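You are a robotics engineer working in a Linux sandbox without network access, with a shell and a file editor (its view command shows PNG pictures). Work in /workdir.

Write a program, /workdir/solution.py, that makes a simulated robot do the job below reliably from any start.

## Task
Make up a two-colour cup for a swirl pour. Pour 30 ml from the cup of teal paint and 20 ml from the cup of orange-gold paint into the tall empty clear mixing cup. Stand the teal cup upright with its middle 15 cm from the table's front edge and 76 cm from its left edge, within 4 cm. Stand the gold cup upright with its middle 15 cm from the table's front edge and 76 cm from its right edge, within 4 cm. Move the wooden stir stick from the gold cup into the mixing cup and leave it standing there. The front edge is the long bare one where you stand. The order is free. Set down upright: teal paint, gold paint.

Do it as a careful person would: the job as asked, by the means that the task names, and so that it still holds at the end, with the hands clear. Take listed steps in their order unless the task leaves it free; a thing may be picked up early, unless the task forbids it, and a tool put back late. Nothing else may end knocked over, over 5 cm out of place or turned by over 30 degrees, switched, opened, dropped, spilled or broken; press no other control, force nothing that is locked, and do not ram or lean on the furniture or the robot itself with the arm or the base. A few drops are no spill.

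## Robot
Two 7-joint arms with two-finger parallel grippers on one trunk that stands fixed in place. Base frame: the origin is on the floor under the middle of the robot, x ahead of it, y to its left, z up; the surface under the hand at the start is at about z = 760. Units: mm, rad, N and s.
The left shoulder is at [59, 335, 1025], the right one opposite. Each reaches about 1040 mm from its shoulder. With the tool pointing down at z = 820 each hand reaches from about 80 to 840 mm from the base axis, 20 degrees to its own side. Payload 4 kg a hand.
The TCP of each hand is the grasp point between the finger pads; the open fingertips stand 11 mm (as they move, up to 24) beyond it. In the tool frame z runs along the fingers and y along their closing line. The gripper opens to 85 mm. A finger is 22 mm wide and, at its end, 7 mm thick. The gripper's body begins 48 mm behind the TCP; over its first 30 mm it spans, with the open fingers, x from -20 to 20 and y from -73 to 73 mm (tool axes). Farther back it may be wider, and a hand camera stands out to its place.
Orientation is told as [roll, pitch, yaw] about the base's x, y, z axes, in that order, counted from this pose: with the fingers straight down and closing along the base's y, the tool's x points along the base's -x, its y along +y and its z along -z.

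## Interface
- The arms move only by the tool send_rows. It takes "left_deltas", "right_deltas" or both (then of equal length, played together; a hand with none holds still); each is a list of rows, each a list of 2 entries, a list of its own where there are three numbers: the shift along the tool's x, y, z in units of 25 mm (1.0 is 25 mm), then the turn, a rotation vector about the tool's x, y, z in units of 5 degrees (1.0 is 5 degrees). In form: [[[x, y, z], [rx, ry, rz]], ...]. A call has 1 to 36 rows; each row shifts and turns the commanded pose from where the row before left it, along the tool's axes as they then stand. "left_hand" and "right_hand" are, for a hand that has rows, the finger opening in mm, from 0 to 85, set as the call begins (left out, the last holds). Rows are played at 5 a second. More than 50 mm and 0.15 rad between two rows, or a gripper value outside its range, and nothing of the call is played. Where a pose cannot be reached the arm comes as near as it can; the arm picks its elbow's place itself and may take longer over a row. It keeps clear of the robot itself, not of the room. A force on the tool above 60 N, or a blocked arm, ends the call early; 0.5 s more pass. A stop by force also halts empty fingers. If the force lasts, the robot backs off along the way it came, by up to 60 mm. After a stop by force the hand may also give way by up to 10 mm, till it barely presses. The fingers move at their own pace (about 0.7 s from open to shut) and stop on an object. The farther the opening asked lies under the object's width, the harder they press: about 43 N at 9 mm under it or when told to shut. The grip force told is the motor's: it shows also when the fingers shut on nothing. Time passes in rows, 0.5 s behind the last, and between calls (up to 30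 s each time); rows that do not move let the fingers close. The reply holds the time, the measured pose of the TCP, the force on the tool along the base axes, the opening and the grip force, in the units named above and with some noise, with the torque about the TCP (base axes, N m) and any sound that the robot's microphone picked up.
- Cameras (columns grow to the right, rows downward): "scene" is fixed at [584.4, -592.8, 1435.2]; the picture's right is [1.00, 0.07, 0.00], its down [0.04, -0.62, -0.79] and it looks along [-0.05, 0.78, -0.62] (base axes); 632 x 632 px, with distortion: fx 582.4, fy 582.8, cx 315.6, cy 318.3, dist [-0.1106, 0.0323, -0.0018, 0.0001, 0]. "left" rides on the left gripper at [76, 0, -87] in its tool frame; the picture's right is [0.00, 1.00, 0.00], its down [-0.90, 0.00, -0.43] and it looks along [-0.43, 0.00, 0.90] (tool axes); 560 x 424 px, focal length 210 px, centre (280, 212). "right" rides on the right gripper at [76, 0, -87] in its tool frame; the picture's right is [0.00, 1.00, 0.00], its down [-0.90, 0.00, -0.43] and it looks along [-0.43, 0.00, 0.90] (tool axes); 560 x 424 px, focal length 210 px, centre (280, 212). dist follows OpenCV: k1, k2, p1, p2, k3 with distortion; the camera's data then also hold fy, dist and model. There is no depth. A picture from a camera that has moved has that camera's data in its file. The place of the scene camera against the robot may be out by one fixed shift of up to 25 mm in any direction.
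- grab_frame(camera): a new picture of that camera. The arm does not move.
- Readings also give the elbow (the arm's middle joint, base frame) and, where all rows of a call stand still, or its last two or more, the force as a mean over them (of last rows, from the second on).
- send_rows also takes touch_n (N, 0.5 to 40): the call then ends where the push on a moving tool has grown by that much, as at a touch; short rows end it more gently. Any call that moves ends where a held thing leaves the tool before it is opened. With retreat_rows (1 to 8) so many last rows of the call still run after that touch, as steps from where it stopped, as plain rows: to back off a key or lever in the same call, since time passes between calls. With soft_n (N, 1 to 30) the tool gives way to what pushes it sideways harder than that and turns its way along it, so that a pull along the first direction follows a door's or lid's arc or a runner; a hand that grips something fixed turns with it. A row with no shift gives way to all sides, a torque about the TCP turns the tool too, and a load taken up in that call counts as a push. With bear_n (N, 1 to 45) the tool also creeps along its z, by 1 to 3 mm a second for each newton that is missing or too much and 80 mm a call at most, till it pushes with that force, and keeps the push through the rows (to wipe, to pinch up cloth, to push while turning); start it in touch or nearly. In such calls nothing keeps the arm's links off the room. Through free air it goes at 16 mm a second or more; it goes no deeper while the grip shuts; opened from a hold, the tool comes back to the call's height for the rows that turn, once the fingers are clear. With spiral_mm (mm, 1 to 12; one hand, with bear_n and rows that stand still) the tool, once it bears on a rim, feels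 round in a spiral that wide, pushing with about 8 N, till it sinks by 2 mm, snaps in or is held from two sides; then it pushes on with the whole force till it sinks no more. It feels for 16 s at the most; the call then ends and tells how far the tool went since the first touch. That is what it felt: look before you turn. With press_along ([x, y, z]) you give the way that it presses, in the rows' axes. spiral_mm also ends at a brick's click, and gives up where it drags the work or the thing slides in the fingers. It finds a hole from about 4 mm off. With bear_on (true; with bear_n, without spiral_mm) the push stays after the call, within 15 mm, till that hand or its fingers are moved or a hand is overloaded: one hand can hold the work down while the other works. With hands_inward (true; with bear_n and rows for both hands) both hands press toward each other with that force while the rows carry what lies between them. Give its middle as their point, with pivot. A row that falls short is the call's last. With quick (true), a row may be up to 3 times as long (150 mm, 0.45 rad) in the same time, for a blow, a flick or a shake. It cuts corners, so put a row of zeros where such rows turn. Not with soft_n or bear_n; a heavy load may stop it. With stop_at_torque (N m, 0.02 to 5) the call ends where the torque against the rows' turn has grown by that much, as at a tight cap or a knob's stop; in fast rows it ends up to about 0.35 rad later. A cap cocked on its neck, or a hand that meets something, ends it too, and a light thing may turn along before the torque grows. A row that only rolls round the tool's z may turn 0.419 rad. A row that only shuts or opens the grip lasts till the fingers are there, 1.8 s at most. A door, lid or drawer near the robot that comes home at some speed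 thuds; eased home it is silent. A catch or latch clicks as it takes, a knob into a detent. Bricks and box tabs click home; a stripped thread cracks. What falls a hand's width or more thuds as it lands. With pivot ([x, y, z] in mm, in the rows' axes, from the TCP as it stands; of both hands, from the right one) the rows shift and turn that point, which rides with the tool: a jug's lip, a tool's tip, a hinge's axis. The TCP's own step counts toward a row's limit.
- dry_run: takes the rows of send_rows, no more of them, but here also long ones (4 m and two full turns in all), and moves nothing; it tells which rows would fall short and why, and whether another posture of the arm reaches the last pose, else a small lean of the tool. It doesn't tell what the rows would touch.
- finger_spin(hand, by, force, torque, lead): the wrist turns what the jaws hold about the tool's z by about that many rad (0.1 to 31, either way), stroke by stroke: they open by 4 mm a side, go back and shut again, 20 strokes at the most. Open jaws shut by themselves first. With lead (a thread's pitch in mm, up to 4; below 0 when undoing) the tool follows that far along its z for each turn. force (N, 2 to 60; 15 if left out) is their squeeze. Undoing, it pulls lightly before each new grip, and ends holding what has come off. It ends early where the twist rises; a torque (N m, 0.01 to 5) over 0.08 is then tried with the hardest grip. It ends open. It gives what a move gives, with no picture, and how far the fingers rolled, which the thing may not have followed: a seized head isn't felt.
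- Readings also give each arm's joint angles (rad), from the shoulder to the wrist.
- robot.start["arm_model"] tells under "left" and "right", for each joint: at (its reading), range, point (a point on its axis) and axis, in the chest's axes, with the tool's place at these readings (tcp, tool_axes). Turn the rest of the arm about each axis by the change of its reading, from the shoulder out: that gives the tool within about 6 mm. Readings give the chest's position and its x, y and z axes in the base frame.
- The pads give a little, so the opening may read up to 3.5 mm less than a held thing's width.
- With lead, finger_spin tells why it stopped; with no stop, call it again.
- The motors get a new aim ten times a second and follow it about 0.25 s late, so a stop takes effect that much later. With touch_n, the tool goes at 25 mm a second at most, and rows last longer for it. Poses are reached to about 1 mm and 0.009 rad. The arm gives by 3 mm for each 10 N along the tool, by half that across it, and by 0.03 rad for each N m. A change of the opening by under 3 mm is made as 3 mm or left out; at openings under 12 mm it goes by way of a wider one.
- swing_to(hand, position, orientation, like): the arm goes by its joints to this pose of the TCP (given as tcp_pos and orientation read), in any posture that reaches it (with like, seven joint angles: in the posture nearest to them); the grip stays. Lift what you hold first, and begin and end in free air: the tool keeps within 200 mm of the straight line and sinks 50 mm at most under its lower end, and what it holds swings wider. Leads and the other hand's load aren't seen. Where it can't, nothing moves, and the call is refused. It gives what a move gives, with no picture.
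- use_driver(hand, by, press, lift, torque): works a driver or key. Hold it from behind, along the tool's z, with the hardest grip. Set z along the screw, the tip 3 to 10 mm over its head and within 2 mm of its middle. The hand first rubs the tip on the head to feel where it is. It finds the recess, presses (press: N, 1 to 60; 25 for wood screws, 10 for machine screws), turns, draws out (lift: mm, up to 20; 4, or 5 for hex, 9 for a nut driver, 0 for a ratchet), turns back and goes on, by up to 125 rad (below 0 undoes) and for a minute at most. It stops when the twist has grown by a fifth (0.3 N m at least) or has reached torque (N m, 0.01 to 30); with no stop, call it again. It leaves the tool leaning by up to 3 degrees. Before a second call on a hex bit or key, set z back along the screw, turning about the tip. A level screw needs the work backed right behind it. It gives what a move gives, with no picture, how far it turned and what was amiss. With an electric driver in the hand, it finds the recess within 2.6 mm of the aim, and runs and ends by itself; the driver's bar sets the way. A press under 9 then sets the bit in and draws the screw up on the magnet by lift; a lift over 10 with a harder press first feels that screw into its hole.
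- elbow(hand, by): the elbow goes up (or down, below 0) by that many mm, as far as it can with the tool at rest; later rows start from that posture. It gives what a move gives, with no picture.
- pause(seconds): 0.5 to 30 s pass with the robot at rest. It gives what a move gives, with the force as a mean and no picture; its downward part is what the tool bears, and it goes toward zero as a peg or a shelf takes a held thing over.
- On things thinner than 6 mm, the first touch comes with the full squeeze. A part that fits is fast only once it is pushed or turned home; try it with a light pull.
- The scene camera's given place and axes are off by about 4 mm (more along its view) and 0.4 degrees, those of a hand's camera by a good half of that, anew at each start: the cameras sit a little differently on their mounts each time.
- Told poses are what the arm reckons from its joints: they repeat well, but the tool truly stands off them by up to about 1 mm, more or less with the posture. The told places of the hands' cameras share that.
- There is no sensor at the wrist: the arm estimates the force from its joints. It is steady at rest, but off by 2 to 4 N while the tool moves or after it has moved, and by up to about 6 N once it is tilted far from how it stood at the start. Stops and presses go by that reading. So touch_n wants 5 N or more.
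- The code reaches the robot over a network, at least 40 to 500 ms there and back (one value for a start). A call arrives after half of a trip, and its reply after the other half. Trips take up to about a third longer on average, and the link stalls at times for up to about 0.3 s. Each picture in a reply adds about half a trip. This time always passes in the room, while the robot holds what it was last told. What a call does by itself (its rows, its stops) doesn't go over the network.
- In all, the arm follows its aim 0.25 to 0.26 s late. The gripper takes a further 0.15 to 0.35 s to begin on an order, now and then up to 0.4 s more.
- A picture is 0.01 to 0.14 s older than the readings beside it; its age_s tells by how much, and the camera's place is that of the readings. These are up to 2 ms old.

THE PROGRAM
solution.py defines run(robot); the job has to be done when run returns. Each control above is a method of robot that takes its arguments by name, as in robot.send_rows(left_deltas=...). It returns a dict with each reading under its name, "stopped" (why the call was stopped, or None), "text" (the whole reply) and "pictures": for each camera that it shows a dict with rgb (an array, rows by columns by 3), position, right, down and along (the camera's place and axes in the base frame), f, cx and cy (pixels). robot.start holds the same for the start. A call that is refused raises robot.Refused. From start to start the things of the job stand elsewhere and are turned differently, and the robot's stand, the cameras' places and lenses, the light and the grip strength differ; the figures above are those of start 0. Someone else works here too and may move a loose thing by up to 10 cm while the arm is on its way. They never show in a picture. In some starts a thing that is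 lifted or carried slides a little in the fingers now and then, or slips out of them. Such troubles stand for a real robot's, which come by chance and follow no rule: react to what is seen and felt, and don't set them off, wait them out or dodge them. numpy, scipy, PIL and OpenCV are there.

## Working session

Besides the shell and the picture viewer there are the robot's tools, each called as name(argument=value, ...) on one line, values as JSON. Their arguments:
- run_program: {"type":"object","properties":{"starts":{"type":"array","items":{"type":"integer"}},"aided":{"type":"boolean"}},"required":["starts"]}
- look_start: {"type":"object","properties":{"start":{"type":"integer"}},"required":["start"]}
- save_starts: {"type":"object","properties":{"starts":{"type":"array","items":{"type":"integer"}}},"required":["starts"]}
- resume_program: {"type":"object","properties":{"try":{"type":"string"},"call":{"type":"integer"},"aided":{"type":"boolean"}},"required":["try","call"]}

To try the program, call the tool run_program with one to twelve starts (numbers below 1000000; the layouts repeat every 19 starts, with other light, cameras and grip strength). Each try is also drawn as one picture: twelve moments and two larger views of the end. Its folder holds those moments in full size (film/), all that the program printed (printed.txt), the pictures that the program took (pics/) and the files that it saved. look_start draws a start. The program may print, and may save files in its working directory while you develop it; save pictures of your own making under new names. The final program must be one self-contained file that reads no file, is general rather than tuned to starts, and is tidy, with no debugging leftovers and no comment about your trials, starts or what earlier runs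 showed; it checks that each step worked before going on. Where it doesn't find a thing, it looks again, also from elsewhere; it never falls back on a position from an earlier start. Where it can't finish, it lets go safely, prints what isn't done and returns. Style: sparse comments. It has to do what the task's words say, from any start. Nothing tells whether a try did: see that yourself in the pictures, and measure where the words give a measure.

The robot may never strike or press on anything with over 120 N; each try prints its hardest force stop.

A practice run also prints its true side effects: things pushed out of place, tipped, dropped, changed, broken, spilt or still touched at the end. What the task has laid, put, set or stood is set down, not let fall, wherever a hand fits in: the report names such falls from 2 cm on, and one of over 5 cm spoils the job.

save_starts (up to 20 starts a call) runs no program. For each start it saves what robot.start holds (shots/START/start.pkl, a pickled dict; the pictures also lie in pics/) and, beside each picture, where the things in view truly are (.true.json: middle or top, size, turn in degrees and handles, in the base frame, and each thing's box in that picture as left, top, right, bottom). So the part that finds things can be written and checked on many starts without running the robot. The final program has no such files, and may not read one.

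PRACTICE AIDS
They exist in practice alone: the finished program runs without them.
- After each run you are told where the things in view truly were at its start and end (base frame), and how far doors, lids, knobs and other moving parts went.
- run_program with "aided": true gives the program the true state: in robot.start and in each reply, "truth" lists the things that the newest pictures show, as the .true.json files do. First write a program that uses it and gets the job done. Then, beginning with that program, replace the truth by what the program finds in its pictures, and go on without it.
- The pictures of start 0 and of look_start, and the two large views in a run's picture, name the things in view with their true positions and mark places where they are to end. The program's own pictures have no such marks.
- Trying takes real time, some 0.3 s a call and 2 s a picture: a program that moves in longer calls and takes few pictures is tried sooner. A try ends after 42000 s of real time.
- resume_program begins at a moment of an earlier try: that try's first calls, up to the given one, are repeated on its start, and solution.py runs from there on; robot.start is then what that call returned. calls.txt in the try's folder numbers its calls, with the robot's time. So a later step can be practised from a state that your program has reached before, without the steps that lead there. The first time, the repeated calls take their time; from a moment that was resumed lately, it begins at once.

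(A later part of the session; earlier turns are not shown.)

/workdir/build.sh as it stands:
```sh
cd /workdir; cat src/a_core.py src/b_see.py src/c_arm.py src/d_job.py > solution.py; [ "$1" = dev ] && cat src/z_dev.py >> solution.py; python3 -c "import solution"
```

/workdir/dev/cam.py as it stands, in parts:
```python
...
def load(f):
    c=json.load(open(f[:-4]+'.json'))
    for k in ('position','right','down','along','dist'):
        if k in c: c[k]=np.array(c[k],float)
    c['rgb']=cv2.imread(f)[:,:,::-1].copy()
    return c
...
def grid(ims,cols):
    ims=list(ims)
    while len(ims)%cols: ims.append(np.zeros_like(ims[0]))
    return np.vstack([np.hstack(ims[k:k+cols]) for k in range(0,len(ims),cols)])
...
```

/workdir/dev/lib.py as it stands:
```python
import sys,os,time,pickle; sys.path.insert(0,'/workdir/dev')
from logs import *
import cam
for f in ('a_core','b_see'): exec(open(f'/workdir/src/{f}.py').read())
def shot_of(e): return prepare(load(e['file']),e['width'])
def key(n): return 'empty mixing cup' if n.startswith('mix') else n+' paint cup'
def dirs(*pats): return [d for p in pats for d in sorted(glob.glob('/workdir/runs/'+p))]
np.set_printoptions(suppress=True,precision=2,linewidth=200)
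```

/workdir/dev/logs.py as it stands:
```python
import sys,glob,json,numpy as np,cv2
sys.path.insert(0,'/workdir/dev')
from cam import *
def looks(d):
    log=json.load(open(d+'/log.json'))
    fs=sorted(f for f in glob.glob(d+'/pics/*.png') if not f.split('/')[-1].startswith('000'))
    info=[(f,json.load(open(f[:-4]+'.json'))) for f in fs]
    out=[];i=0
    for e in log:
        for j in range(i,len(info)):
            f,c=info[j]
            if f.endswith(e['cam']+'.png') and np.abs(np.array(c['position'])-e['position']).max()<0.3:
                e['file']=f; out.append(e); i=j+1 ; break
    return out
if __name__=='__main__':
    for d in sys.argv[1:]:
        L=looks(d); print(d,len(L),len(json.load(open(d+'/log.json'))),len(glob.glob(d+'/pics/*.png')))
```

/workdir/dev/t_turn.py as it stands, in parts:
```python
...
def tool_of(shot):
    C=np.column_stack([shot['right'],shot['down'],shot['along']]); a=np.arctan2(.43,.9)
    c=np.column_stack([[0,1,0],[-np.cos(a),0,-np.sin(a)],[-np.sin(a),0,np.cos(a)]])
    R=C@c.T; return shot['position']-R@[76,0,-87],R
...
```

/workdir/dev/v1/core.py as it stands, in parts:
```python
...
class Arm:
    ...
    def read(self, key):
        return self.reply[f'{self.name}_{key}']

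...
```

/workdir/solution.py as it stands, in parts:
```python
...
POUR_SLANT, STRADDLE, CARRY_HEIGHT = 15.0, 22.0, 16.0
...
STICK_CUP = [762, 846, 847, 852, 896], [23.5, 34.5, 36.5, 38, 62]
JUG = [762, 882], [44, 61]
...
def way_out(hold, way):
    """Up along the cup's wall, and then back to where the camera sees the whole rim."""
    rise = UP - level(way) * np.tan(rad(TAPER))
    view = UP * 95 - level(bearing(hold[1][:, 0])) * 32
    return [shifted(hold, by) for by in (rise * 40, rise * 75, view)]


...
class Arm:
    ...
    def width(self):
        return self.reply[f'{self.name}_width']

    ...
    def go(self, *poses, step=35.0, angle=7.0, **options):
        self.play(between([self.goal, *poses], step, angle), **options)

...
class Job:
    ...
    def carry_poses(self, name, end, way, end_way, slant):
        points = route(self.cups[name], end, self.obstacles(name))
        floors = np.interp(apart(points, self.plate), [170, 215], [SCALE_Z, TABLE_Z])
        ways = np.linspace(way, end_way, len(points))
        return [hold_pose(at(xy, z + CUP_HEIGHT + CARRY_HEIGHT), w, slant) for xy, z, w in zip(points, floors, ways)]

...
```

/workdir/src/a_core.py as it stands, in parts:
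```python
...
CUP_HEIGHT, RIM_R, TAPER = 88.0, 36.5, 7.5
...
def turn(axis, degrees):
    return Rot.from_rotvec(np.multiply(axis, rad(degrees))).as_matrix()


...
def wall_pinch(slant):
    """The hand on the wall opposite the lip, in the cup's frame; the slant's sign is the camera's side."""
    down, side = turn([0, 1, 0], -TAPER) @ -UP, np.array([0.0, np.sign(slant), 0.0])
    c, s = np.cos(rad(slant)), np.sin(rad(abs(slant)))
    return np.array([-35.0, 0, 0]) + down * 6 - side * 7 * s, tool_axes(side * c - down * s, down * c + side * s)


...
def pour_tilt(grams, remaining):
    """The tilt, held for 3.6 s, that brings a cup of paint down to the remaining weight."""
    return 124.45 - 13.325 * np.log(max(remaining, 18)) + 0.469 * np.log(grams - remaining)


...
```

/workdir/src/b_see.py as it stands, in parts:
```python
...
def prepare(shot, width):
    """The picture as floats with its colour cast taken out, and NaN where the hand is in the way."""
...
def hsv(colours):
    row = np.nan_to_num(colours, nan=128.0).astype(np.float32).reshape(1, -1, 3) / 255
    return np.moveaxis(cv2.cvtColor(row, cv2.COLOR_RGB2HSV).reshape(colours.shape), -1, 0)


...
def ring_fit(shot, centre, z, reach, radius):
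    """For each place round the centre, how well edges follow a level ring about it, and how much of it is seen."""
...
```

View /workdir/dev/a.png

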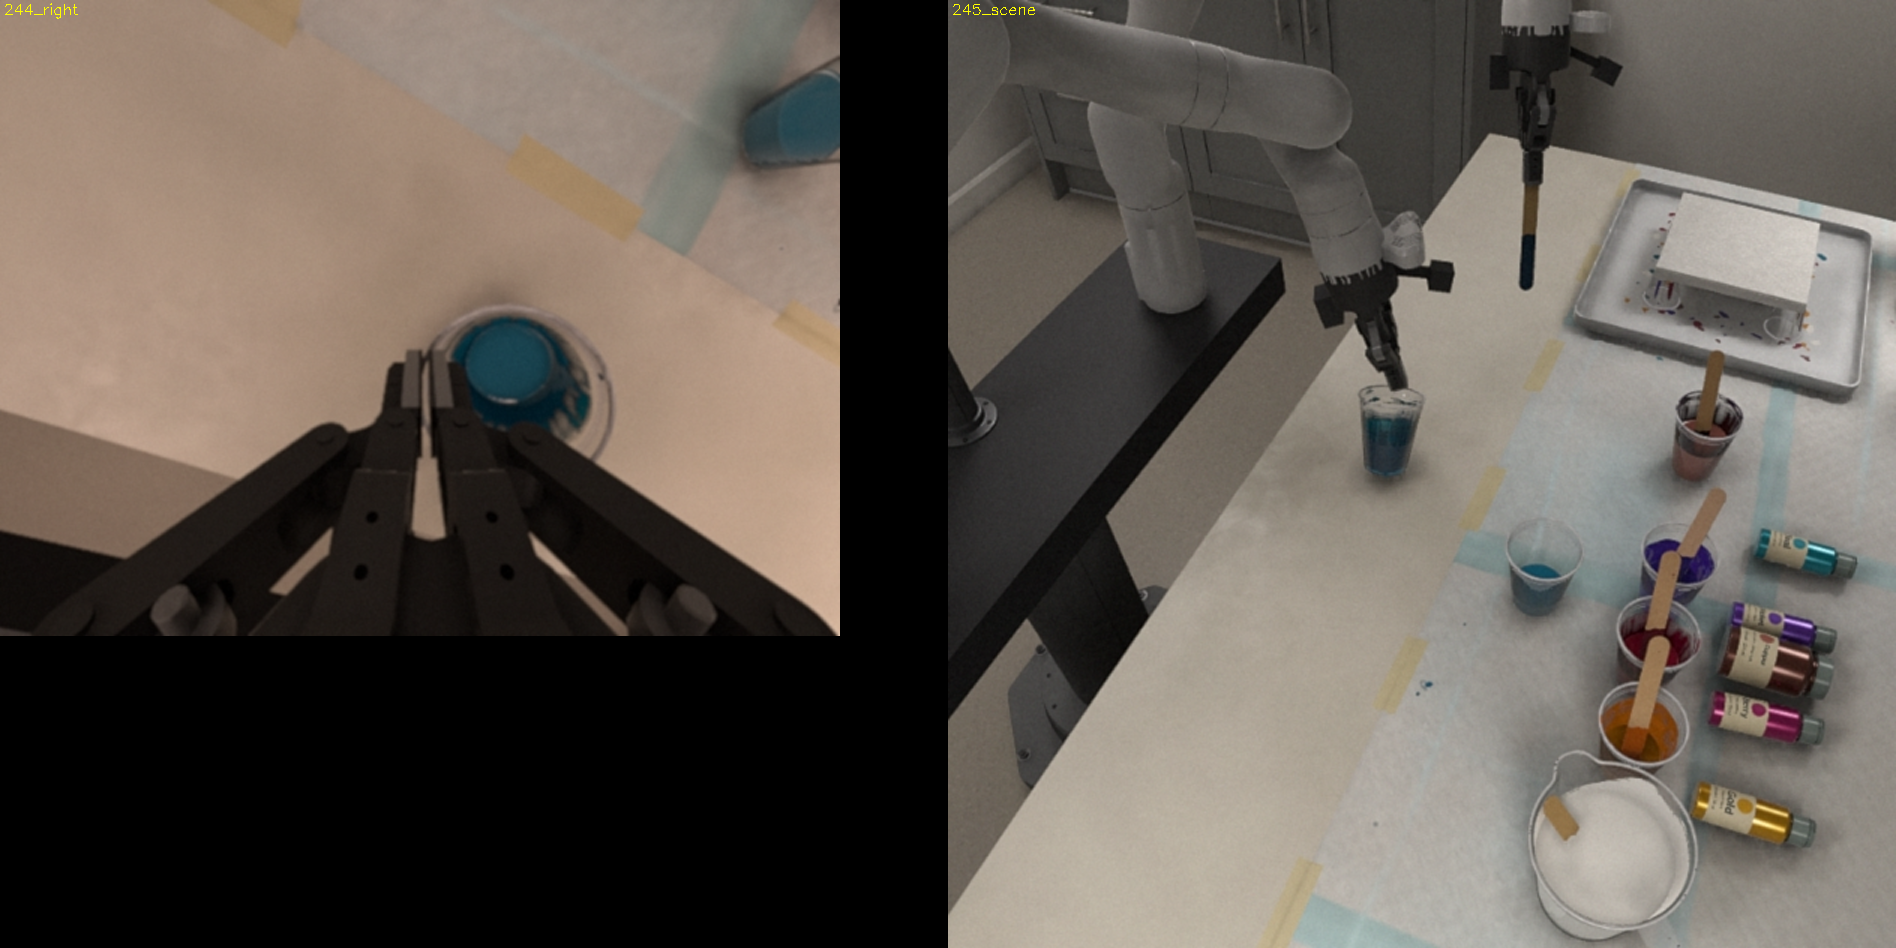

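```bash
cd /workdir; cat > dev/t_inhand.py <<'E'
exec(open('/workdir/dev/lib.py').read())
grip,axes=wall_pinch(15)
def inhand(e):
    t=e['truth'][key(e['name'])]; p,R=map(np.array,e['pose'])
    return grip+axes@R.T@(np.array(t['centre'])-p), t.get('tilt')
if __name__=='__main__':
  for d in dirs('026_*'):
    L=[e for e in json.load(open(d+'/log.json')) if e['tag']=='pour']
    P=[l.split() for l in open(d+'/printed.txt') if l.startswith('POUR')]
    print(d)
    for k in range(len(L)//4):
        g=L[4*k:4*k+4]; c0=inhand(g[0])[0]; b,tilt,a=map(float,P[k][2:])
        s=' '.join(f"{np.round(inhand(e)[0]-c0).astype(int)!s:14} t{inhand(e)[1]:<2} w{e['width']}" for e in g[1:])
        print(f"  {g[0]['name']} {np.round(c0).astype(int)!s:14} w{g[0]['width']} | {s} | {b:.0f}->{a:.0f} err {b-a-11:+.0f}")
E
python3 dev/t_inhand.py; python3 -c "
import json;print([t for t in json.load(open('/workdir/runs/026_start25/log.json'))[-1]['truth'].values() if 'teal paint' in t['name']])"
```

```text
/workdir/runs/026_start25
  teal [ -2  -1 -43]  w6.8 | [-1  1  0]     t1  w6.8 [0 1 0]        t34 w6.8 [ 1  1 -1]     t1  w6.8 | 79->66 err +2
  teal [ -2   0 -43]  w6.5 | [ 0  2 -2]     t3  w5.7 [ 1  4 -1]     t34 w5.7 [ 1  3 -1]     t3  w5.7 | 66->55 err +0
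  teal [ -2   0 -43]  w6.1 | [1 0 0]        t1  w6.1 [0 1 0]        t34 w6.1 [1 2 0]        t2  w5.7 | 55->45 err -1
  teal [ -2   0 -44]  w5.7 | [1 1 0]        t0  w5.7 [ 2  5 -1]     t35 w5.3 [ 1  5 -1]     t7  w5.3 | 45->33 err +1
  gold [ -2   0 -43]  w6.5 | [1 1 0]        t1  w6.5 [1 1 0]        t34 w6.1 [ 1  3 -1]     t4  w5.7 | 61->51 err -1
  gold [ -2   0 -43]  w6.8 | [ 1  1 -1]     t2  w6.5 [ 2  2 -1]     t34 w6.5 [ 0  1 -1]     t1  w6.5 | 51->42 err -2
  gold [ -2   0 -43]  w6.1 | [ 0  1 -1]     t1  w6.1 [0 1 0]        t34 w6.1 [ 0  4 -1]     t4  w5.7 | 42->32 err -1
  gold [ -2   0 -43]  w6.5 | [ 1  2 -1]     t2  w6.1 [2 2 0]        t34 w6.1 [1 1 0]        t2  w6.1 | 32->20 err +1
/workdir/runs/026_start3
  teal [ -2   0 -44]  w6.5 | [0 2 0]        t4  w5.6 [1 2 1]        t35 w5.6 [1 2 0]        t4  w5.6 | 90->75 err +4
  teal [ -2   1 -43]  w6.5 | [ 0  2 -2]     t3  w5.6 [0 2 0]        t35 w5.6 [ 1  2 -1]     t3  w5.6 | 75->62 err +2
  teal [ -2   1 -45]  w6.5 | [-1 -1  1]     t0  w6.5 [1 0 0]        t35 w6.5 [1 0 0]        t1  w6.5 | 62->51 err +0
  teal [ -2   2 -45]  w5.9 | [0 2 0]        t5  w5.2 [0 2 0]        t34 w5.2 [0 2 0]        t5  w5.2 | 51->40 err +0
  gold [ -2   1 -44]  w6.5 | [1 0 0]        t1  w6.5 [1 0 0]        t34 w6.5 [ 1  0 -1]     t1  w6.5 | 68->57 err +0
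  gold [ -1   2 -45]  w5.9 | [ 0  2 -2]     t3  w5.6 [ 0  3 -2]     t34 w5.6 [ 0  1 -3]     t3  w5.6 | 57->47 err -1
  gold [ -2   1 -44]  w6.5 | [1 1 0]        t2  w5.9 [ 1  1 -1]     t34 w5.9 [1 3 0]        t4  w5.2 | 47->37 err -1
  gold [ -2   1 -44]  w6.5 | [0 1 0]        t2  w5.9 [ 1  3 -1]     t34 w5.2 [ 0  6 -1]     t9  w4.9 | 37->25 err +1
/workdir/runs/026_start33
  teal [ -1   0 -43]  w6.1 | [-1  1  0]     t1  w6.1 [-1  2  1]     t34 w6.1 [0 0 0]        t1  w6.1 | 78->65 err +2
  teal [ -1   0 -43]  w6.5 | [-1  0  0]     t1  w6.5 [-1  1  1]     t34 w6.5 [0 0 0]        t1  w6.5 | 65->54 err +0
  teal [  0   1 -45]  w6.5 | [-1  1  0]     t1  w6.5 [-1  1 -1]     t34 w6.5 [-1  0  0]     t1  w6.5 | 54->43 err +0
  teal [ -1   0 -43]  w6.1 | [-1  0 -1]     t2  w6.1 [-1  1  1]     t35 w6.1 [-1  1 -1]     t1  w5.7 | 43->33 err -1
  gold [ -1   0 -43]  w6.1 | [0 1 0]        t1  w6.1 [-1  0  0]     t34 w6.1 [ 0  1 -1]     t1  w6.1 | 66->56 err -1
  gold [ -2   0 -44]  w6.5 | [0 1 1]        t1  w6.5 [0 1 0]        t34 w6.5 [ 0  0 -1]     t1  w6.5 | 56->46 err -1
  gold [ -1   0 -44]  w6.5 | [-2  0  0]     t2  w6.5 [0 1 0]        t34 w6.5 [-1  0 -1]     t2  w6.5 | 46->37 err -2
  gold [ -2   0 -43]  w6.1 | [0 1 0]        t1  w6.1 [1 1 0]        t35 w6.1 [ 0  1 -1]     t1  w6.1 | 37->26 err +0
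/workdir/runs/026_start36
  teal [ -1   0 -44]  w5.9 | [-1  0  1]     t1  w5.9 [0 0 0]        t34 w5.9 [0 0 1]        t1  w5.9 | 89->74 err +4
  teal [ -2   1 -45]  w5.9 | [ 0 -1  0]     t1  w5.9 [1 0 1]        t34 w5.9 [ 0 -1  0]     t1  w5.9 | 74->62 err +1
  teal [ -2   1 -43]  w5.9 | [ 0  0 -1]     t0  w5.9 [1 0 0]        t34 w5.9 [ 1  0 -1]     t1  w5.9 | 62->52 err -1
  teal [ -1   1 -44]  w6.3 | [-1  0  0]     t0  w5.9 [0 0 1]        t34 w5.9 [ 0 -1  0]     t1  w5.9 | 52->42 err -1
  gold [ -1   1 -44]  w5.9 | [-2 -1  0]     t1  w5.9 [0 0 0]        t34 w5.9 [-1  0 -1]     t1  w5.9 | 69->57 err +1
  gold [ -1   1 -46]  w5.9 | [ 0 -1  0]     t1  w5.9 [-1  0  0]     t34 w5.9 [0 0 1]        t1  w5.9 | 57->46 err +0
  gold [ -2   1 -45]  w6.3 | [-1  0  0]     t1  w6.3 [0 1 0]        t34 w6.3 [1 0 0]        t0  w6.3 | 46->35 err +0
  gold [ -2   1 -44]  w6.3 | [ 1 -1  0]     t1  w6.3 [0 0 1]        t35 w6.3 [0 0 0]        t1  w6.3 | 35->24 err +0
/workdir/runs/026_start4001
  teal [ -1   1 -43]  w6.4 | [-2 -1  0]     t1  w6.4 [-1  1 -1]     t34 w6.0 [-2  3 -1]     t4  w5.5 | 71->59 err +1
  teal [ -1   1 -44]  w6.4 | [-1  0  0]     t1  w6.4 [-1  1 -1]     t35 w6.4 [-2  0 -1]     t1  w6.4 | 59->48 err +0
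  teal [ -1   2 -43]  w6.9 | [-1 -1  0]     t1  w6.9 [-1 -1 -1]     t34 w6.9 [-2  0 -1]     t1  w6.9 | 48->38 err -1
  teal [ -2   1 -43]  w6.4 | [-1  0  0]     t1  w6.4 [-1  0 -1]     t34 w6.4 [-1  1 -1]     t1  w6.0 | 38->27 err +0
  gold [ -2   2 -43]  w6.4 | [-2 -1  0]     t1  w6.4 [-2  0 -1]     t34 w6.4 [-1 -1 -1]     t1  w6.4 | 57->46 err +0
  gold [ -1   2 -44]  w6.0 | [-2  0  1]     t1  w6.0 [-1  1  0]     t34 w6.0 [-1  3  0]     t3  w5.5 | 46->36 err -1
  gold [ -1   1 -43]  w6.4 | [-2 -1  0]     t1  w6.4 [-2  0 -1]     t35 w6.4 [-1 -1 -1]     t1  w6.4 | 36->25 err +0
/workdir/runs/026_start4006
  teal [ -2   1 -44]  w6.5 | [ 0  5 -2]     t9  w5.1 [ 1  9 -5]     t37 w5.1 [ 1 10 -6]     t16 w5.1 | 82->64 err +7
  teal [ -1   0 -43]  w5.9 | [ 1  1 -1]     t1  w5.7 [-1  1  0]     t34 w5.7 [ 2  4 -2]     t5  w5.1 | 64->53 err +0
  teal [ -2   1 -44]  w5.7 | [0 0 0]        t0  w5.7 [0 1 1]        t35 w5.7 [ 1  0 -1]     t0  w5.7 | 53->42 err +0
  teal [ -2   1 -44]  w6.5 | [0 1 1]        t2  w5.7 [0 2 1]        t35 w5.7 [0 2 0]        t4  w5.7 | 42->31 err +0
  gold [ -2   1 -45]  w6.5 | [1 2 0]        t3  w5.7 [2 7 0]        t36 w5.1 [ 1  7 -1]     t10 w5.1 | 59->47 err +1
  gold [ -2   1 -44]  w6.5 | [ 0 -1 -1]     t1  w6.5 [1 0 0]        t34 w6.5 [ 0  1 -1]     t2  w5.9 | 47->37 err -1
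  gold [ -2   1 -44]  w6.5 | [-1  5 -1]     t6  w5.7 [ 1  5 -1]     t35 w5.7 [ 1  5 -2]     t6  w5.7 | 37->26 err +0
/workdir/runs/026_start4007
  teal [ -2   1 -45]  w6.0 | [0 0 0]        t1  w6.0 [0 1 1]        t34 w6.0 [0 0 1]        t1  w6.0 | 80->66 err +3
  teal [ -2   0 -45]  w6.5 | [1 0 0]        t1  w6.5 [1 0 1]        t34 w6.5 [0 0 0]        t1  w6.5 | 66->54 err +1
  teal [ -2   1 -45]  w6.0 | [1 0 1]        t1  w6.0 [1 0 1]        t34 w6.0 [0 0 1]        t1  w6.0 | 54->43 err +0
  teal [ -2   1 -45]  w6.5 | [0 0 0]        t0  w6.5 [1 0 0]        t35 w6.5 [ 0 -1  0]     t1  w6.5 | 43->32 err +0
/workdir/runs/026_start4010
  teal [ -1   1 -43]  w6.5 | [-1  2 -1]     t2  w5.9 [ 0  2 -1]     t34 w5.9 [ 0  5 -2]     t6  w5.2 | 75->65 err -1
  teal [ -1   0 -43]  w5.9 | [0 2 0]        t3  w5.6 [ 1  8 -2]     t37 w5.2 [ 1  9 -5]     t13 w5.2 | 65->50 err +4
  teal [ -1   1 -43]  w6.5 | [-2  0  0]     t1  w6.5 [-1  0  0]     t34 w6.5 [ 0 -1 -1]     t1  w5.9 | 50->40 err -1
  teal [ -2   0 -44]  w6.5 | [0 0 0]        t1  w6.5 [0 0 0]        t34 w6.5 [1 0 0]        t1  w6.5 | 40->29 err +0
  gold [ -2   1 -44]  w5.9 | [-1  0  1]     t1  w5.9 [1 2 0]        t34 w5.6 [1 4 0]        t8  w5.2 | 59->48 err +0
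  gold [ -1   1 -45]  w6.5 | [ 0 -1  1]     t1  w6.5 [-1  0  1]     t34 w6.5 [0 3 0]        t3  w5.6 | 48->38 err -1
  gold [ -2   1 -43]  w5.9 | [ 0  2 -1]     t3  w5.6 [0 4 0]        t35 w5.2 [ 0  5 -1]     t8  w5.2 | 38->27 err +0
/workdir/runs/026_start55
  teal [ -2   1 -44]  w6.5 | [-1  0 -1]     t1  w6.5 [0 0 0]        t34 w6.5 [ 1  0 -1]     t1  w6.5 | 78->65 err +2
  teal [ -1   1 -44]  w6.5 | [-1  0  0]     t1  w6.5 [0 1 0]        t34 w6.5 [ 0  0 -1]     t1  w6.5 | 65->55 err -1
  teal [ -2   1 -43]  w6.5 | [-1  0  0]     t1  w6.5 [1 1 0]        t34 w6.5 [ 1  1 -1]     t1  w6.5 | 55->45 err -1
  teal [ -2   1 -43]  w6.5 | [-1  0  0]     t1  w6.5 [0 1 0]        t34 w6.5 [ 0  0 -2]     t1  w6.5 | 45->35 err -1
  gold [ -2   1 -44]  w6.5 | [0 0 1]        t1  w6.5 [1 1 1]        t34 w6.5 [1 0 0]        t0  w6.5 | 67->56 err +0
  gold [ -2   1 -44]  w6.5 | [0 0 2]        t1  w6.5 [0 0 1]        t34 w6.5 [-1  0  1]     t1  w6.5 | 56->45 err +0
  gold [ -1   2 -44]  w6.5 | [0 0 0]        t1  w6.5 [ 1 -1  0]     t34 w6.5 [-1 -2 -1]     t1  w6.5 | 45->35 err -1
  gold [ -2   1 -44]  w6.5 | [ 0  0 -1]     t1  w6.5 [1 1 0]        t34 w6.5 [ 1  0 -1]     t1  w6.5 | 35->25 err -1
/workdir/runs/026_start74
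  teal [ -2   1 -43]  w6.4 | [ 0 -1  0]     t1  w6.4 [-1 -1 -1]     t34 w6.4 [-1 -1 -1]     t1  w6.4 | 74->61 err +2
  teal [ -2   1 -43]  w6.7 | [ 0  0 -1]     t1  w6.7 [-1  0 -1]     t35 w6.7 [ 0  0 -1]     t1  w6.4 | 61->51 err -1
  teal [ -2   1 -43]  w6.1 | [-1  0 -1]     t1  w6.1 [ 0  0 -1]     t34 w6.1 [ 0 -1 -1]     t1  w6.1 | 51->40 err +0
  teal [ -1   1 -44]  w5.8 | [-1  0  1]     t1  w5.8 [-1  0  1]     t34 w5.8 [-1  0  0]     t0  w5.8 | 40->28 err +1
[{'name': 'teal paint cup', 'centre': [501.0, 90.0, 790.0], 'size': [73.0, 73.0, 88.0], 'yaw': 6.0, 'tilt': 82, 'foot_top_z': [735.0, 845.0]}]
```

```bash
cd /workdir; sh build.sh; cat >> solution.py <<'E'


def run(robot):
    job = Job(robot); arm = job.right
    job.plate = np.array([728., -501]); job.front = np.array([342., 2])
    job.cups = {'teal': np.array([742., -489]), 'gold': np.array([834., -130]), 'mixing': np.array([702., 13])}
    job.sticks = {'gold': 97}
    job.others = [(np.array(o, float), STICK_CUP) for o in ([819, 255], [826, 56], [826, -39])] + [(np.array([847., -265]), JUG)]
    grip, axes = wall_pinch(15)
    def show(tag):
        t = [t for t in robot.grab_frame(camera='right')['truth'] if t['name'] == 'teal paint cup'][0]
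        p, R = arm.pose()
        print(tag, arm.reply['clock'], p.round(), arm.width(), arm.reply['right_contact_force'], t['centre'], t.get('tilt'), (grip + axes @ R.T @ (t['centre'] - p)).round())
    show('start')
    poses = job.carry_poses('teal', np.array([492., 153]), -65, -65, 15)
    for i in range(1, len(poses), 3):
        arm.go(*poses[i:i + 3]); show(i)
    arm.grip(STRADDLE); show('open')
    for pose in way_out(arm.goal, -65):
        arm.go(pose, step=14); show('out')
E
```

```text
(no output)
```

resume_program(try="026_start25", call=208, aided=true)

```text
start 25: the program ran to its end; ended at 339 s after 27 calls; force stops 0; side effects: stick teal is still touched; picture: runs/028_start25/film.png
truly, at the start (base frame, mm): teal paint cup middle [821.0, 154.0, 806.0], turned -90.0 degrees; empty mixing cup middle [702.0, 13.0, 806.0], turned 128.0 degrees; bare table front top [467.0, 0.0, 760.0], turned -90.0 degrees; gold paint cup middle [834.0, -130.0, 806.0], turned -90.0 degrees; gold stir stick middle [831.0, -111.0, 831.0], turned -173.0 degrees; cup pour top [702.0, 13.0, 766.0], turned 128.0 degrees
truly, at the end (base frame, mm): teal paint cup middle [497.0, 159.0, 804.0], turned -36.0 degrees; empty mixing cup middle [702.0, 13.0, 806.0], turned 128.0 degrees; bare table front top [467.0, 0.0, 760.0], turned -90.0 degrees; gold paint cup middle [834.0, -130.0, 806.0], turned -90.0 degrees; gold stir stick middle [831.0, -111.0, 831.0], turned -173.0 degrees; cup pour top [702.0, 13.0, 766.0], turned 128.0 degrees; teal stir stick middle [559.0, 392.0, 935.0], turned -154.0 degrees; small riser cup middle [720.0, 550.0, 788.0], turned -90.0 degrees; copper stir stick middle [816.0, 273.0, 830.0], turned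 -169.0 degrees; copper paint cup middle [819.0, 255.0, 806.0], turned -90.0 degrees; blank canvas middle [805.0, 635.0, 819.0], turned -90.0 degrees; small riser cup middle [720.0, 720.0, 788.0], turned -90.0 degrees; drip tray middle [805.0, 635.0, 773.0], turned -90.0 degrees; violet stir stick middle [832.0, 73.0, 830.0], turned 161.0 degrees; violet paint cup middle [826.0, 56.0, 806.0], turned -90.0 degrees; small riser cup middle [890.0, 550.0, 788.0], turned -90.0 degrees
truly, parts that move: spinner switch turns from -12 (shut) to 12 (open) degrees: -12 at the start, -12 to -12 on the way, -12 at the end; kitchen scale tare button slides from 0 (shut) to 2 (open) mm: -0 at the start, -0 to -0 on the way, -0 at the end; spinner plate turns from 0 (shut) to 360 (open) degrees: -0 at the start, -0 to -0 on the way, -0 at the end
start 321.6 [ 724. -458.  879.] 6.5 [1.5, -1.4, -2.8] [740.0, -487.0, 841.0] 1 [ -2.   0. -44.]
1 323.1 [ 696. -382.  878.] 6.5 [2.0, -1.2, 0.3] [712.0, -411.0, 841.0] 1 [ -2.   0. -43.]
4 324.4 [ 666. -305.  878.] 6.1 [2.0, -1.6, -0.5] [683.0, -333.0, 839.0] 2 [ -2.   2. -45.]
7 325.9 [ 636. -227.  859.] 6.1 [-0.1, -1.3, 0.6] [653.0, -256.0, 820.0] 2 [ -1.   2. -45.]
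10 327.3 [ 606. -150.  859.] 6.1 [1.9, -1.8, -0.4] [623.0, -179.0, 821.0] 2 [ -1.   2. -44.]
13 328.6 [575. -73. 859.] 6.1 [1.7, -1.2, 0.2] [593.0, -102.0, 820.0] 2 [ -1.   2. -45.]
16 330.0 [545.   3. 859.] 5.7 [0.2, -0.2, -1.2] [564.0, -25.0, 821.0] 4 [ -1.   3. -44.]
19 331.3 [516.  81. 859.] 5.7 [1.1, -3.3, 0.6] [535.0, 53.0, 821.0] 4 [ -1.   3. -44.]
22 332.6 [485. 158. 859.] 5.7 [1.6, -3.7, -0.5] [504.0, 130.0, 820.0] 4 [ -1.   4. -45.]
25 333.6 [476. 184. 859.] 5.7 [1.0, -1.1, -1.1] [494.0, 156.0, 821.0] 4 [ -1.   3. -44.]
open 335.1 [476. 184. 859.] 22.0 [1.1, -0.7, -0.8] [497.0, 159.0, 804.0] 0 [ -3.   7. -61.]
out 336.4 [473. 188. 899.] 22.0 [1.0, -2.1, -1.4] [497.0, 159.0, 804.0] 0 [   3.    8. -101.]
out 337.7 [471. 192. 935.] 22.0 [1.8, -2.6, -1.0] [497.0, 159.0, 804.0] 0 [   7.    8. -137.]
out 339.0 [446. 169. 955.] 22.0 [1.6, 0.2, -0.8] [497.0, 159.0, 804.0] 0 [  -4.   40. -157.]
```

```bash
cd /workdir; cat > dev/t_turn3.py <<'E'
exec(open('/workdir/dev/t_turn.py').read().split("if __name__")[0])
exec(open('/workdir/dev/t_inhand.py').read().split("if __name__")[0])
def fits(shot,angle,z,reach,r=RIM_R-0.5):
    pose=tool_of(shot)
    M = turn(axes[:,1], angle) @ axes @ pose[1].T
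    seen = {**shot, 'position': grip + M @ (shot['position'] - pose[0]), **{k: M @ shot[k] for k in ('right','down','along')}}
    f,s=ring_fit(seen,(0,0),z,reach,r); return f/s.clip(.3)
def pool(shot,name):
    hue,sat,val=hsv(shot['rgb'])
    m=((185<hue)&(hue<215)&(sat>.55)) if name=='teal' else ((17<hue)&(hue<45)&(sat>.7))
    return (m*val)[150:330,290:430].astype(np.float32)
rows=[];ims=[]
for d in dirs('026_*'):
    L=[e for e in looks(d) if e['tag']=='pour']
    for k in range(len(L)//4):
        g=L[4*k:4*k+4]; c0=inhand(g[0])[0]; S=[shot_of(e) for e in g]
        F=[(fits(S[0],0,z,8),z) for z in range(-8,9,2)]; f,z0=max(F,key=lambda x:x[0].max()); i,j=np.unravel_index(f.argmax(),f.shape)
        out=[]
        for e,s in zip(g[1:],S[1:]):
            A=np.arange(-8,25,2); sc=[fits(s,a,z0-0.03*a*a,10)[i+1:i+4,j+1:j+4].max() for a in A]
            out.append((inhand(e)[0][1]-c0[1],A[np.argmax(sc)],max(sc)))
        rows.append(out)
        print(d[-5:],g[0]['name'],z0,8-i,8-j,round(f.max(),2),' | '.join(f'{y:4.1f} {a:3d} {s:.2f}' for y,a,s in out))
R=np.array(rows)
for k in range(3): print(np.corrcoef(R[:,k,0],R[:,k,1])[0,1])
E
python3 dev/t_turn3.py
```

```text
art25 teal 6 -3 3 1.09  1.1  -2 0.99 |  1.2  -2 0.74 |  1.0  -2 0.93
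art25 teal 6 -3 3 1.09  2.4  -8 0.96 |  3.7  -8 0.72 |  3.0  -6 0.96
art25 teal 8 -5 3 1.09  0.1  -6 0.99 |  1.2  -8 0.72 |  1.7  -6 0.96
art25 teal 4 -2 3 1.09  0.8  -4 0.98 |  5.0  -8 0.70 |  5.1  -8 0.93
art25 gold 6 -3 3 1.1  0.8  -6 1.00 |  1.4  -6 0.74 |  3.3  -8 0.99
art25 gold 6 -3 3 1.1  1.0  -8 0.99 |  1.9  -4 0.62 |  1.4  -6 0.97
art25 gold 6 -3 3 1.1  1.2  -4 0.98 |  1.4  -6 0.60 |  4.0  -6 0.97
art25 gold 8 -5 3 1.09  1.7  -6 1.00 |  1.7  -6 0.61 |  1.2  -6 0.98
tart3 teal 8 -4 1 1.09  2.2  -4 0.99 |  2.4  -8 0.72 |  2.0  -4 0.95
tart3 teal 8 -5 2 1.08  2.1  -4 0.99 |  2.3  -6 0.69 |  2.1  -4 0.98
tart3 teal 8 -5 2 1.09 -0.6  -2 1.00 |  0.2  -4 0.70 | -0.1  -2 0.97
tart3 teal 8 -5 2 1.1  2.1  -8 1.00 |  2.2  -8 0.68 |  2.0  -8 0.96
tart3 gold 8 -4 1 1.08 -0.1   0 1.00 |  0.1  -4 0.71 |  0.1   0 0.97
tart3 gold 8 -5 2 1.1  2.5  -8 0.96 |  2.9  -8 0.66 |  1.4  -8 0.95
tart3 gold 8 -5 2 1.1  1.4  -6 1.00 |  1.1  -4 0.65 |  3.5  -8 0.96
tart3 gold 8 -5 2 1.1  1.2  -6 0.98 |  3.2  -8 0.67 |  6.0  -8 0.92
art33 teal 6 -5 4 1.08  0.6  -4 1.00 |  1.6  -4 0.76 |  0.3  -2 0.95
art33 teal 6 -5 4 1.09 -0.0  -4 0.99 |  1.3  -6 0.77 |  0.2  -2 0.96
art33 teal 4 -4 5 1.08  0.6  -4 0.99 |  0.5  -6 0.76 |  0.1  -4 0.96
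art33 teal 6 -5 4 1.08  0.5  -4 0.98 |  1.1  -4 0.74 |  0.8  -4 0.96
art33 gold 6 -5 4 1.08  1.2  -4 1.01 |  0.4  -6 0.78 |  0.8  -4 0.98
art33 gold 6 -5 4 1.08  0.6  -4 1.00 |  0.6  -4 0.73 | -0.1  -4 0.98
art33 gold 6 -6 5 1.08  0.1  -6 0.98 |  0.5  -2 0.68 |  0.3  -2 0.96
art33 gold 2 -2 4 1.09  1.3   0 1.01 |  1.3   2 0.75 |  1.0   0 0.98
art36 teal 0 -3 2 1.09  0.2  -2 0.98 |  0.2   0 0.74 |  0.4   2 0.94
art36 teal 2 -5 3 1.09 -1.0  -4 0.98 |  0.3  -4 0.78 | -0.8  -4 0.95
art36 teal 0 -3 2 1.1 -0.1  -2 0.98 |  0.1  -2 0.76 |  0.1  -2 0.94
art36 teal 0 -3 2 1.09  0.3   0 0.97 |  0.3  -2 0.73 | -0.6  -2 0.94
art36 gold 2 -5 3 1.09 -1.1  -4 0.99 | -0.2  -6 0.76 | -0.2  -4 0.95
art36 gold 0 -4 3 1.09 -0.7  -4 0.98 |  0.3  -4 0.65 |  0.5  -4 0.95
art36 gold -2 -2 2 1.09 -0.4  -2 0.99 |  0.6   0 0.77 |  0.1   0 0.96
art36 gold 0 -3 2 1.09 -0.6  -2 0.97 | -0.5   2 0.75 | -0.4  -2 0.94
t4001 teal 8 -5 4 1.08 -0.8  -4 0.98 |  0.6  -4 0.71 |  3.1  -4 0.94
t4001 teal 6 -4 4 1.06  0.2  -2 0.98 |  0.7  -2 0.77 |  0.3   2 0.94
t4001 teal 8 -5 4 1.07 -0.7  -2 0.98 | -0.5  -4 0.78 | -0.3  -2 0.93
t4001 teal 8 -5 5 1.06 -0.1  -2 0.99 |  0.1  -4 0.76 |  1.4  -2 0.93
t4001 gold 8 -5 4 1.08 -0.9  -4 0.99 | -0.3  -6 0.77 | -1.2  -2 0.94
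t4001 gold 6 -3 4 1.07 -0.2  -2 0.98 |  0.6  -2 0.73 |  2.6  -4 0.96
t4001 gold 8 -5 4 1.07 -0.6  -2 0.99 |  0.1  -2 0.73 | -0.7  -2 0.94
t4006 teal 4 -5 2 1.1  5.4  -8 0.93 |  8.5  -8 0.58 | 10.1  -8 0.67
t4006 teal 6 -6 2 1.09  1.2  -6 0.99 |  1.1  -6 0.78 |  3.6  -8 0.94
t4006 teal 6 -6 2 1.09 -0.3  -6 0.97 |  0.8  -6 0.74 |  0.2  -4 0.93
t4006 teal 6 -6 2 1.09  0.9  -6 0.99 |  2.0  -8 0.76 |  2.4  -8 0.94
t4006 gold 4 -5 2 1.1  1.7  -6 0.99 |  6.9  -8 0.68 |  6.9  -8 0.87
t4006 gold 4 -5 2 1.09 -0.8  -4 0.99 |  0.2  -2 0.70 |  1.2  -2 0.95
t4006 gold 4 -5 2 1.09  4.9  -8 0.97 |  4.6  -6 0.67 |  4.6  -8 0.95
t4007 teal 2 -3 2 1.08 -0.3   0 0.99 |  0.6   0 0.64 | -0.0   0 0.92
t4007 teal 4 -4 2 1.08 -0.2  -4 0.97 |  0.1  -4 0.69 | -0.2  -2 0.92
t4007 teal 2 -3 2 1.09  0.4   0 0.98 |  0.4  -4 0.71 | -0.5  -2 0.93
t4007 teal 4 -4 2 1.09  0.2  -4 0.96 | -0.1  -4 0.70 | -0.5  -2 0.93
t4010 teal 4 -6 5 1.09  2.2  -6 1.00 |  2.5  -4 0.71 |  4.7  -8 0.97
t4010 teal 2 -5 4 1.1  2.5  -8 1.01 |  7.7  -8 0.65 |  9.5  -8 0.73
t4010 teal 4 -6 4 1.09  0.0  -4 1.01 |  0.1  -6 0.74 | -0.7  -4 0.98
t4010 teal 2 -5 4 1.1  0.4  -4 1.01 |  0.2  -4 0.73 |  0.2   0 0.98
t4010 gold 2 -4 4 1.1  0.2   0 1.01 |  2.0  -6 0.81 |  4.5  -8 0.98
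t4010 gold 2 -5 5 1.09 -0.9  -4 1.01 | -0.2  -2 0.65 |  2.8  -6 0.98
t4010 gold 2 -4 4 1.1  2.4  -6 1.01 |  4.2  -6 0.68 |  5.3  -8 0.95
art55 teal 2 -5 1 1.09 -0.1  -2 1.00 |  0.0   0 0.71 | -0.2   0 0.96
art55 teal 4 -6 1 1.1  0.0  -4 0.97 |  0.9  -4 0.73 | -0.4  -4 0.93
art55 teal 4 -6 1 1.1  0.0  -4 0.98 |  0.7  -4 0.72 |  0.5   2 0.94
art55 teal 6 -7 1 1.09  0.4  -2 0.98 |  0.7  -6 0.71 |  0.4  -2 0.94
art55 gold 4 -6 1 1.09  0.0  -2 0.99 |  0.6  -4 0.72 | -0.4  -4 0.96
art55 gold 4 -6 1 1.1  0.1  -4 0.99 |  0.2  -2 0.67 | -0.5  -4 0.95
art55 gold 4 -6 1 1.1 -0.5  -4 0.99 | -0.6   0 0.69 | -1.7   2 0.95
art55 gold 6 -7 2 1.09  0.1  -2 0.98 |  0.6  -2 0.71 |  0.5  -2 0.96
art74 teal 6 -5 3 1.09 -1.4  -4 1.02 | -0.9  -4 0.71 | -1.4  -4 0.96
art74 teal 6 -5 4 1.09 -0.4  -6 0.99 |  0.0  -6 0.73 |  0.1  -2 0.96
art74 teal 6 -5 4 1.1 -0.1  -4 1.01 |  0.1  -4 0.75 | -0.5  -4 0.98
art74 teal 6 -5 4 1.09 -0.4  -4 1.01 | -0.4  -4 0.75 | -0.3  -4 0.97
-0.5651363450406519
-0.569361553723936
-0.705354832353332
```

```bash
cd /workdir; cat > dev/t_v.py <<'E'
exec(open('/workdir/dev/lib.py').read())
ims=[]
for d,k in (('026_start4006',0),('026_start4010',1),('026_start4006',4),('026_start55',4)):
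    L=[e for e in looks('runs/'+d) if e['tag']=='pour']
    for e in L[4*k:4*k+4]:
        im=(np.nan_to_num(shot_of(e)['rgb'])).clip(0,255).astype(np.uint8)[165:315,275:435,::-1]
        ims.append(cv2.resize(im,None,fx=2,fy=2,interpolation=cv2.INTER_CUBIC))
cv2.imwrite('dev/a.png',grid(ims,4))
E
python3 dev/t_v.py
```

```text
(no output)
```

View /workdir/dev/a.png

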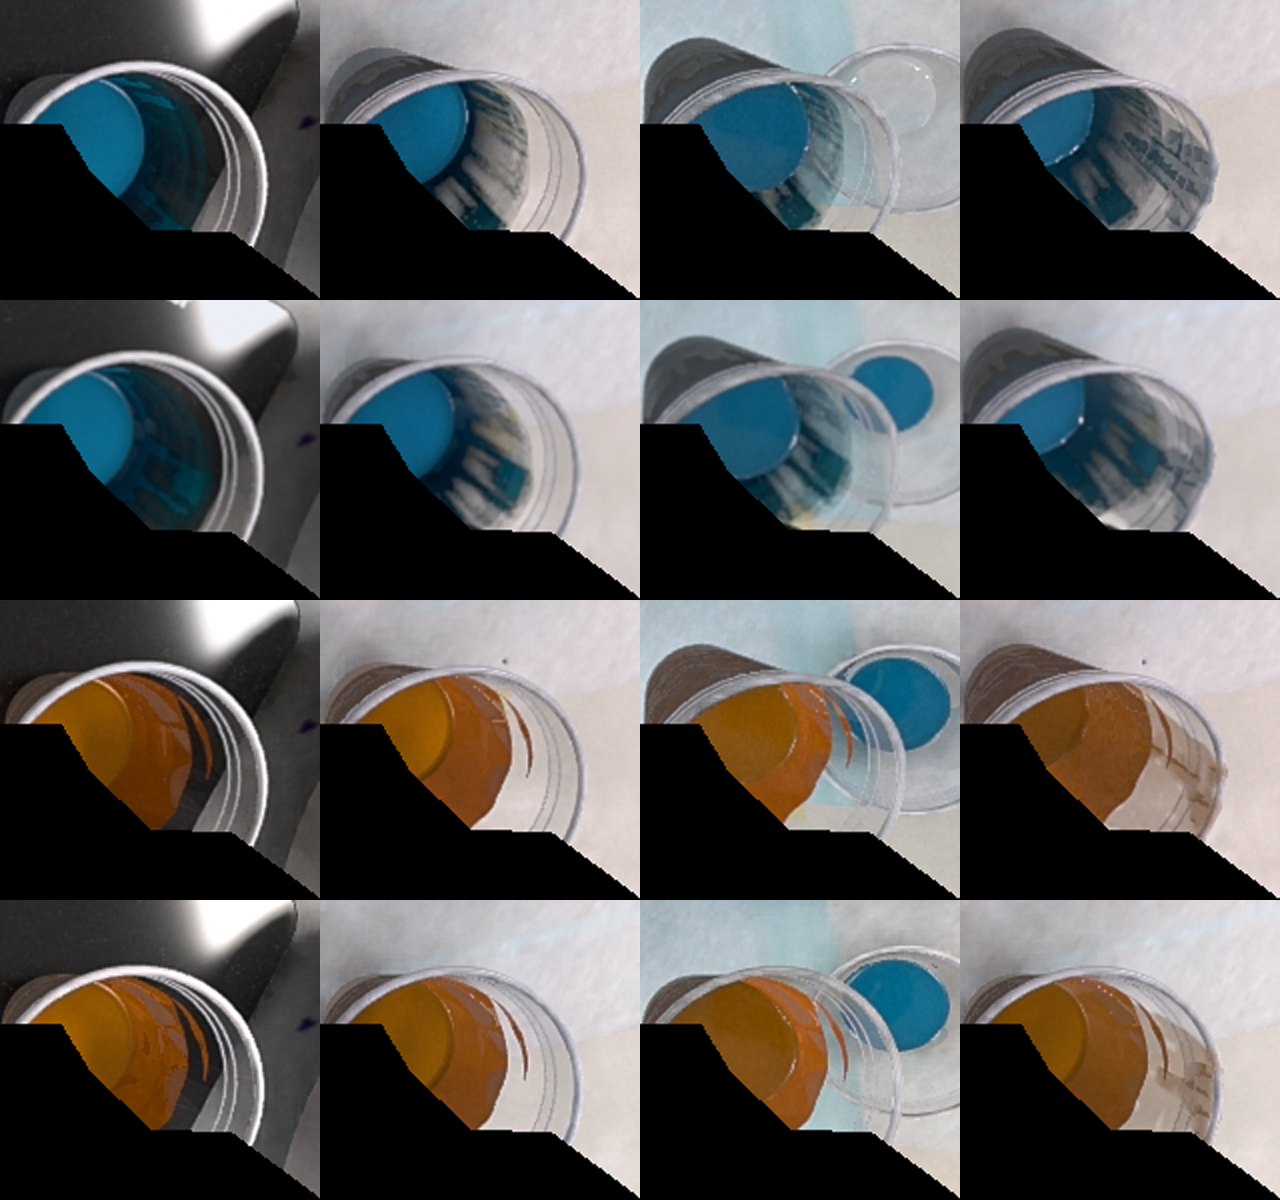

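```bash
cd /workdir; cat > dev/t_turn4.py <<'E'
exec(open('/workdir/dev/t_turn.py').read().split("if __name__")[0])
exec(open('/workdir/dev/t_inhand.py').read().split("if __name__")[0])
def foot(shot):
    u, v = round(float(shot['cx'])), round(float(shot['cy']))
    column = shot['rgb'][v - 48:v + 10, u + 16:u + 28].mean((1, 2))
    return 48-np.argmax(column < 0.75 * np.median(column[:8]))
rows=[]
for d in dirs('026_*'):
    L=[e for e in looks(d) if e['tag']=='pour']
    P=[l.split() for l in open(d+'/printed.txt') if l.startswith('POUR')]
    o=[]
    for k in range(len(L)//4):
        g=L[4*k:4*k+4]; c0=inhand(g[0])[0]; b,tilt,a=map(float,P[k][2:])
        F=[foot(shot_of(e)) for e in g[1:]]
        rows.append((b,tilt,a,F[1],inhand(g[2])[0][1]-c0[1],F[2],inhand(g[3])[1],g[0]['name']=='gold'))
        o.append(f"{F[0]}/{inhand(g[1])[1]} {F[1]} {F[2]}/{inhand(g[3])[1]}")
    print(d[-5:],' | '.join(o))
for d in dirs('025_*'):
    fs=sorted(x for x in glob.glob(d+'/pics/*.png') if '000_' not in x)
    P=[list(map(float,re.findall(r'(\d+) g',l))) for l in open(d+'/printed.txt') if l.startswith('Poured')]
    for (b,a),k,dose in zip(P,(20,47),(33,22)):
        f=foot(prepare(load(fs[k]),6)); print(d[-4:],fs[k][-13:],f,b-a-dose,end='; ')
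        rows.append((b,pour_tilt(b,b-dose),a,f,np.nan,np.nan,np.nan,dose==22))
    print()
np.save('dev/pours.npy',rows)
E
python3 dev/t_turn4.py
```

```text
art25 11/1 8 11/1 | 19/3 14 18/3 | 12/1 9 15/2 | 15/0 18 24/7 | 15/1 12 21/4 | 18/2 11 18/1 | 15/1 9 20/4 | 17/2 12 18/2
tart3 16/4 14 15/4 | 15/3 13 15/3 | 11/0 9 14/1 | 19/5 16 19/5 | 12/1 9 12/1 | 18/3 14 17/3 | 15/2 12 19/4 | 16/2 17 26/9
art33 16/1 11 17/1 | 15/1 11 18/1 | 15/1 13 18/1 | 15/2 12 18/1 | 15/1 12 15/1 | 15/1 11 15/1 | 15/2 10 15/2 | 15/1 12 16/1
art36 15/1 11 16/1 | 15/1 11 15/1 | 16/0 11 16/1 | 12/0 11 12/1 | 16/1 11 17/1 | 16/1 12 17/1 | 15/1 12 18/0 | 16/1 12 18/1
t4001 18/1 13 21/4 | 17/1 10 18/1 | 20/1 11 18/1 | 20/1 11 20/1 | 18/1 12 18/1 | 19/1 13 22/3 | 17/1 10 16/1
t4006 23/9 28 33/16 | 17/1 12 18/5 | 13/0 10 14/0 | 18/2 13 20/4 | 20/3 24 25/10 | 16/1 10 18/2 | 23/6 19 21/6
t4007 18/1 10 18/1 | 16/1 9 17/1 | 18/1 11 18/1 | 16/0 10 18/1
t4010 17/2 16 24/6 | 19/3 29 33/13 | 14/1 12 15/1 | 16/1 11 17/1 | 15/1 17 25/8 | 14/1 12 19/3 | 19/3 21 26/8
art55 11/1 9 11/1 | 10/1 9 11/1 | 13/1 10 13/1 | 13/1 10 14/1 | 10/1 9 11/0 | 13/1 10 13/1 | 13/1 10 14/1 | 14/1 10 14/1
art74 18/1 10 16/1 | 12/1 10 15/1 | 17/1 10 17/1 | 18/1 11 18/0
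4001 095_right.png 21 -1.0; 4001 235_right.png 48 0.0; 
4002 096_right.png 15 -1.0; 4002 235_right.png 48 0.0; 
4003 097_right.png 15 0.0; 4003 236_right.png 48 0.0; 
4004 098_right.png 18 0.0; 4004 237_right.png 48 -1.0; 
4005 096_right.png 14 1.0; 4005 235_right.png 48 -1.0; 
4006 096_right.png 24 2.0; 4006 235_right.png 48 0.0; 
4007 096_right.png 10 0.0; 
4008 096_right.png 9 0.0; 4008 235_right.png 48 1.0; 
4009 096_right.png 14 0.0; 4009 236_right.png 48 -1.0; 
4010 096_right.png 27 3.0; 4010 235_right.png 48 0.0; 
```

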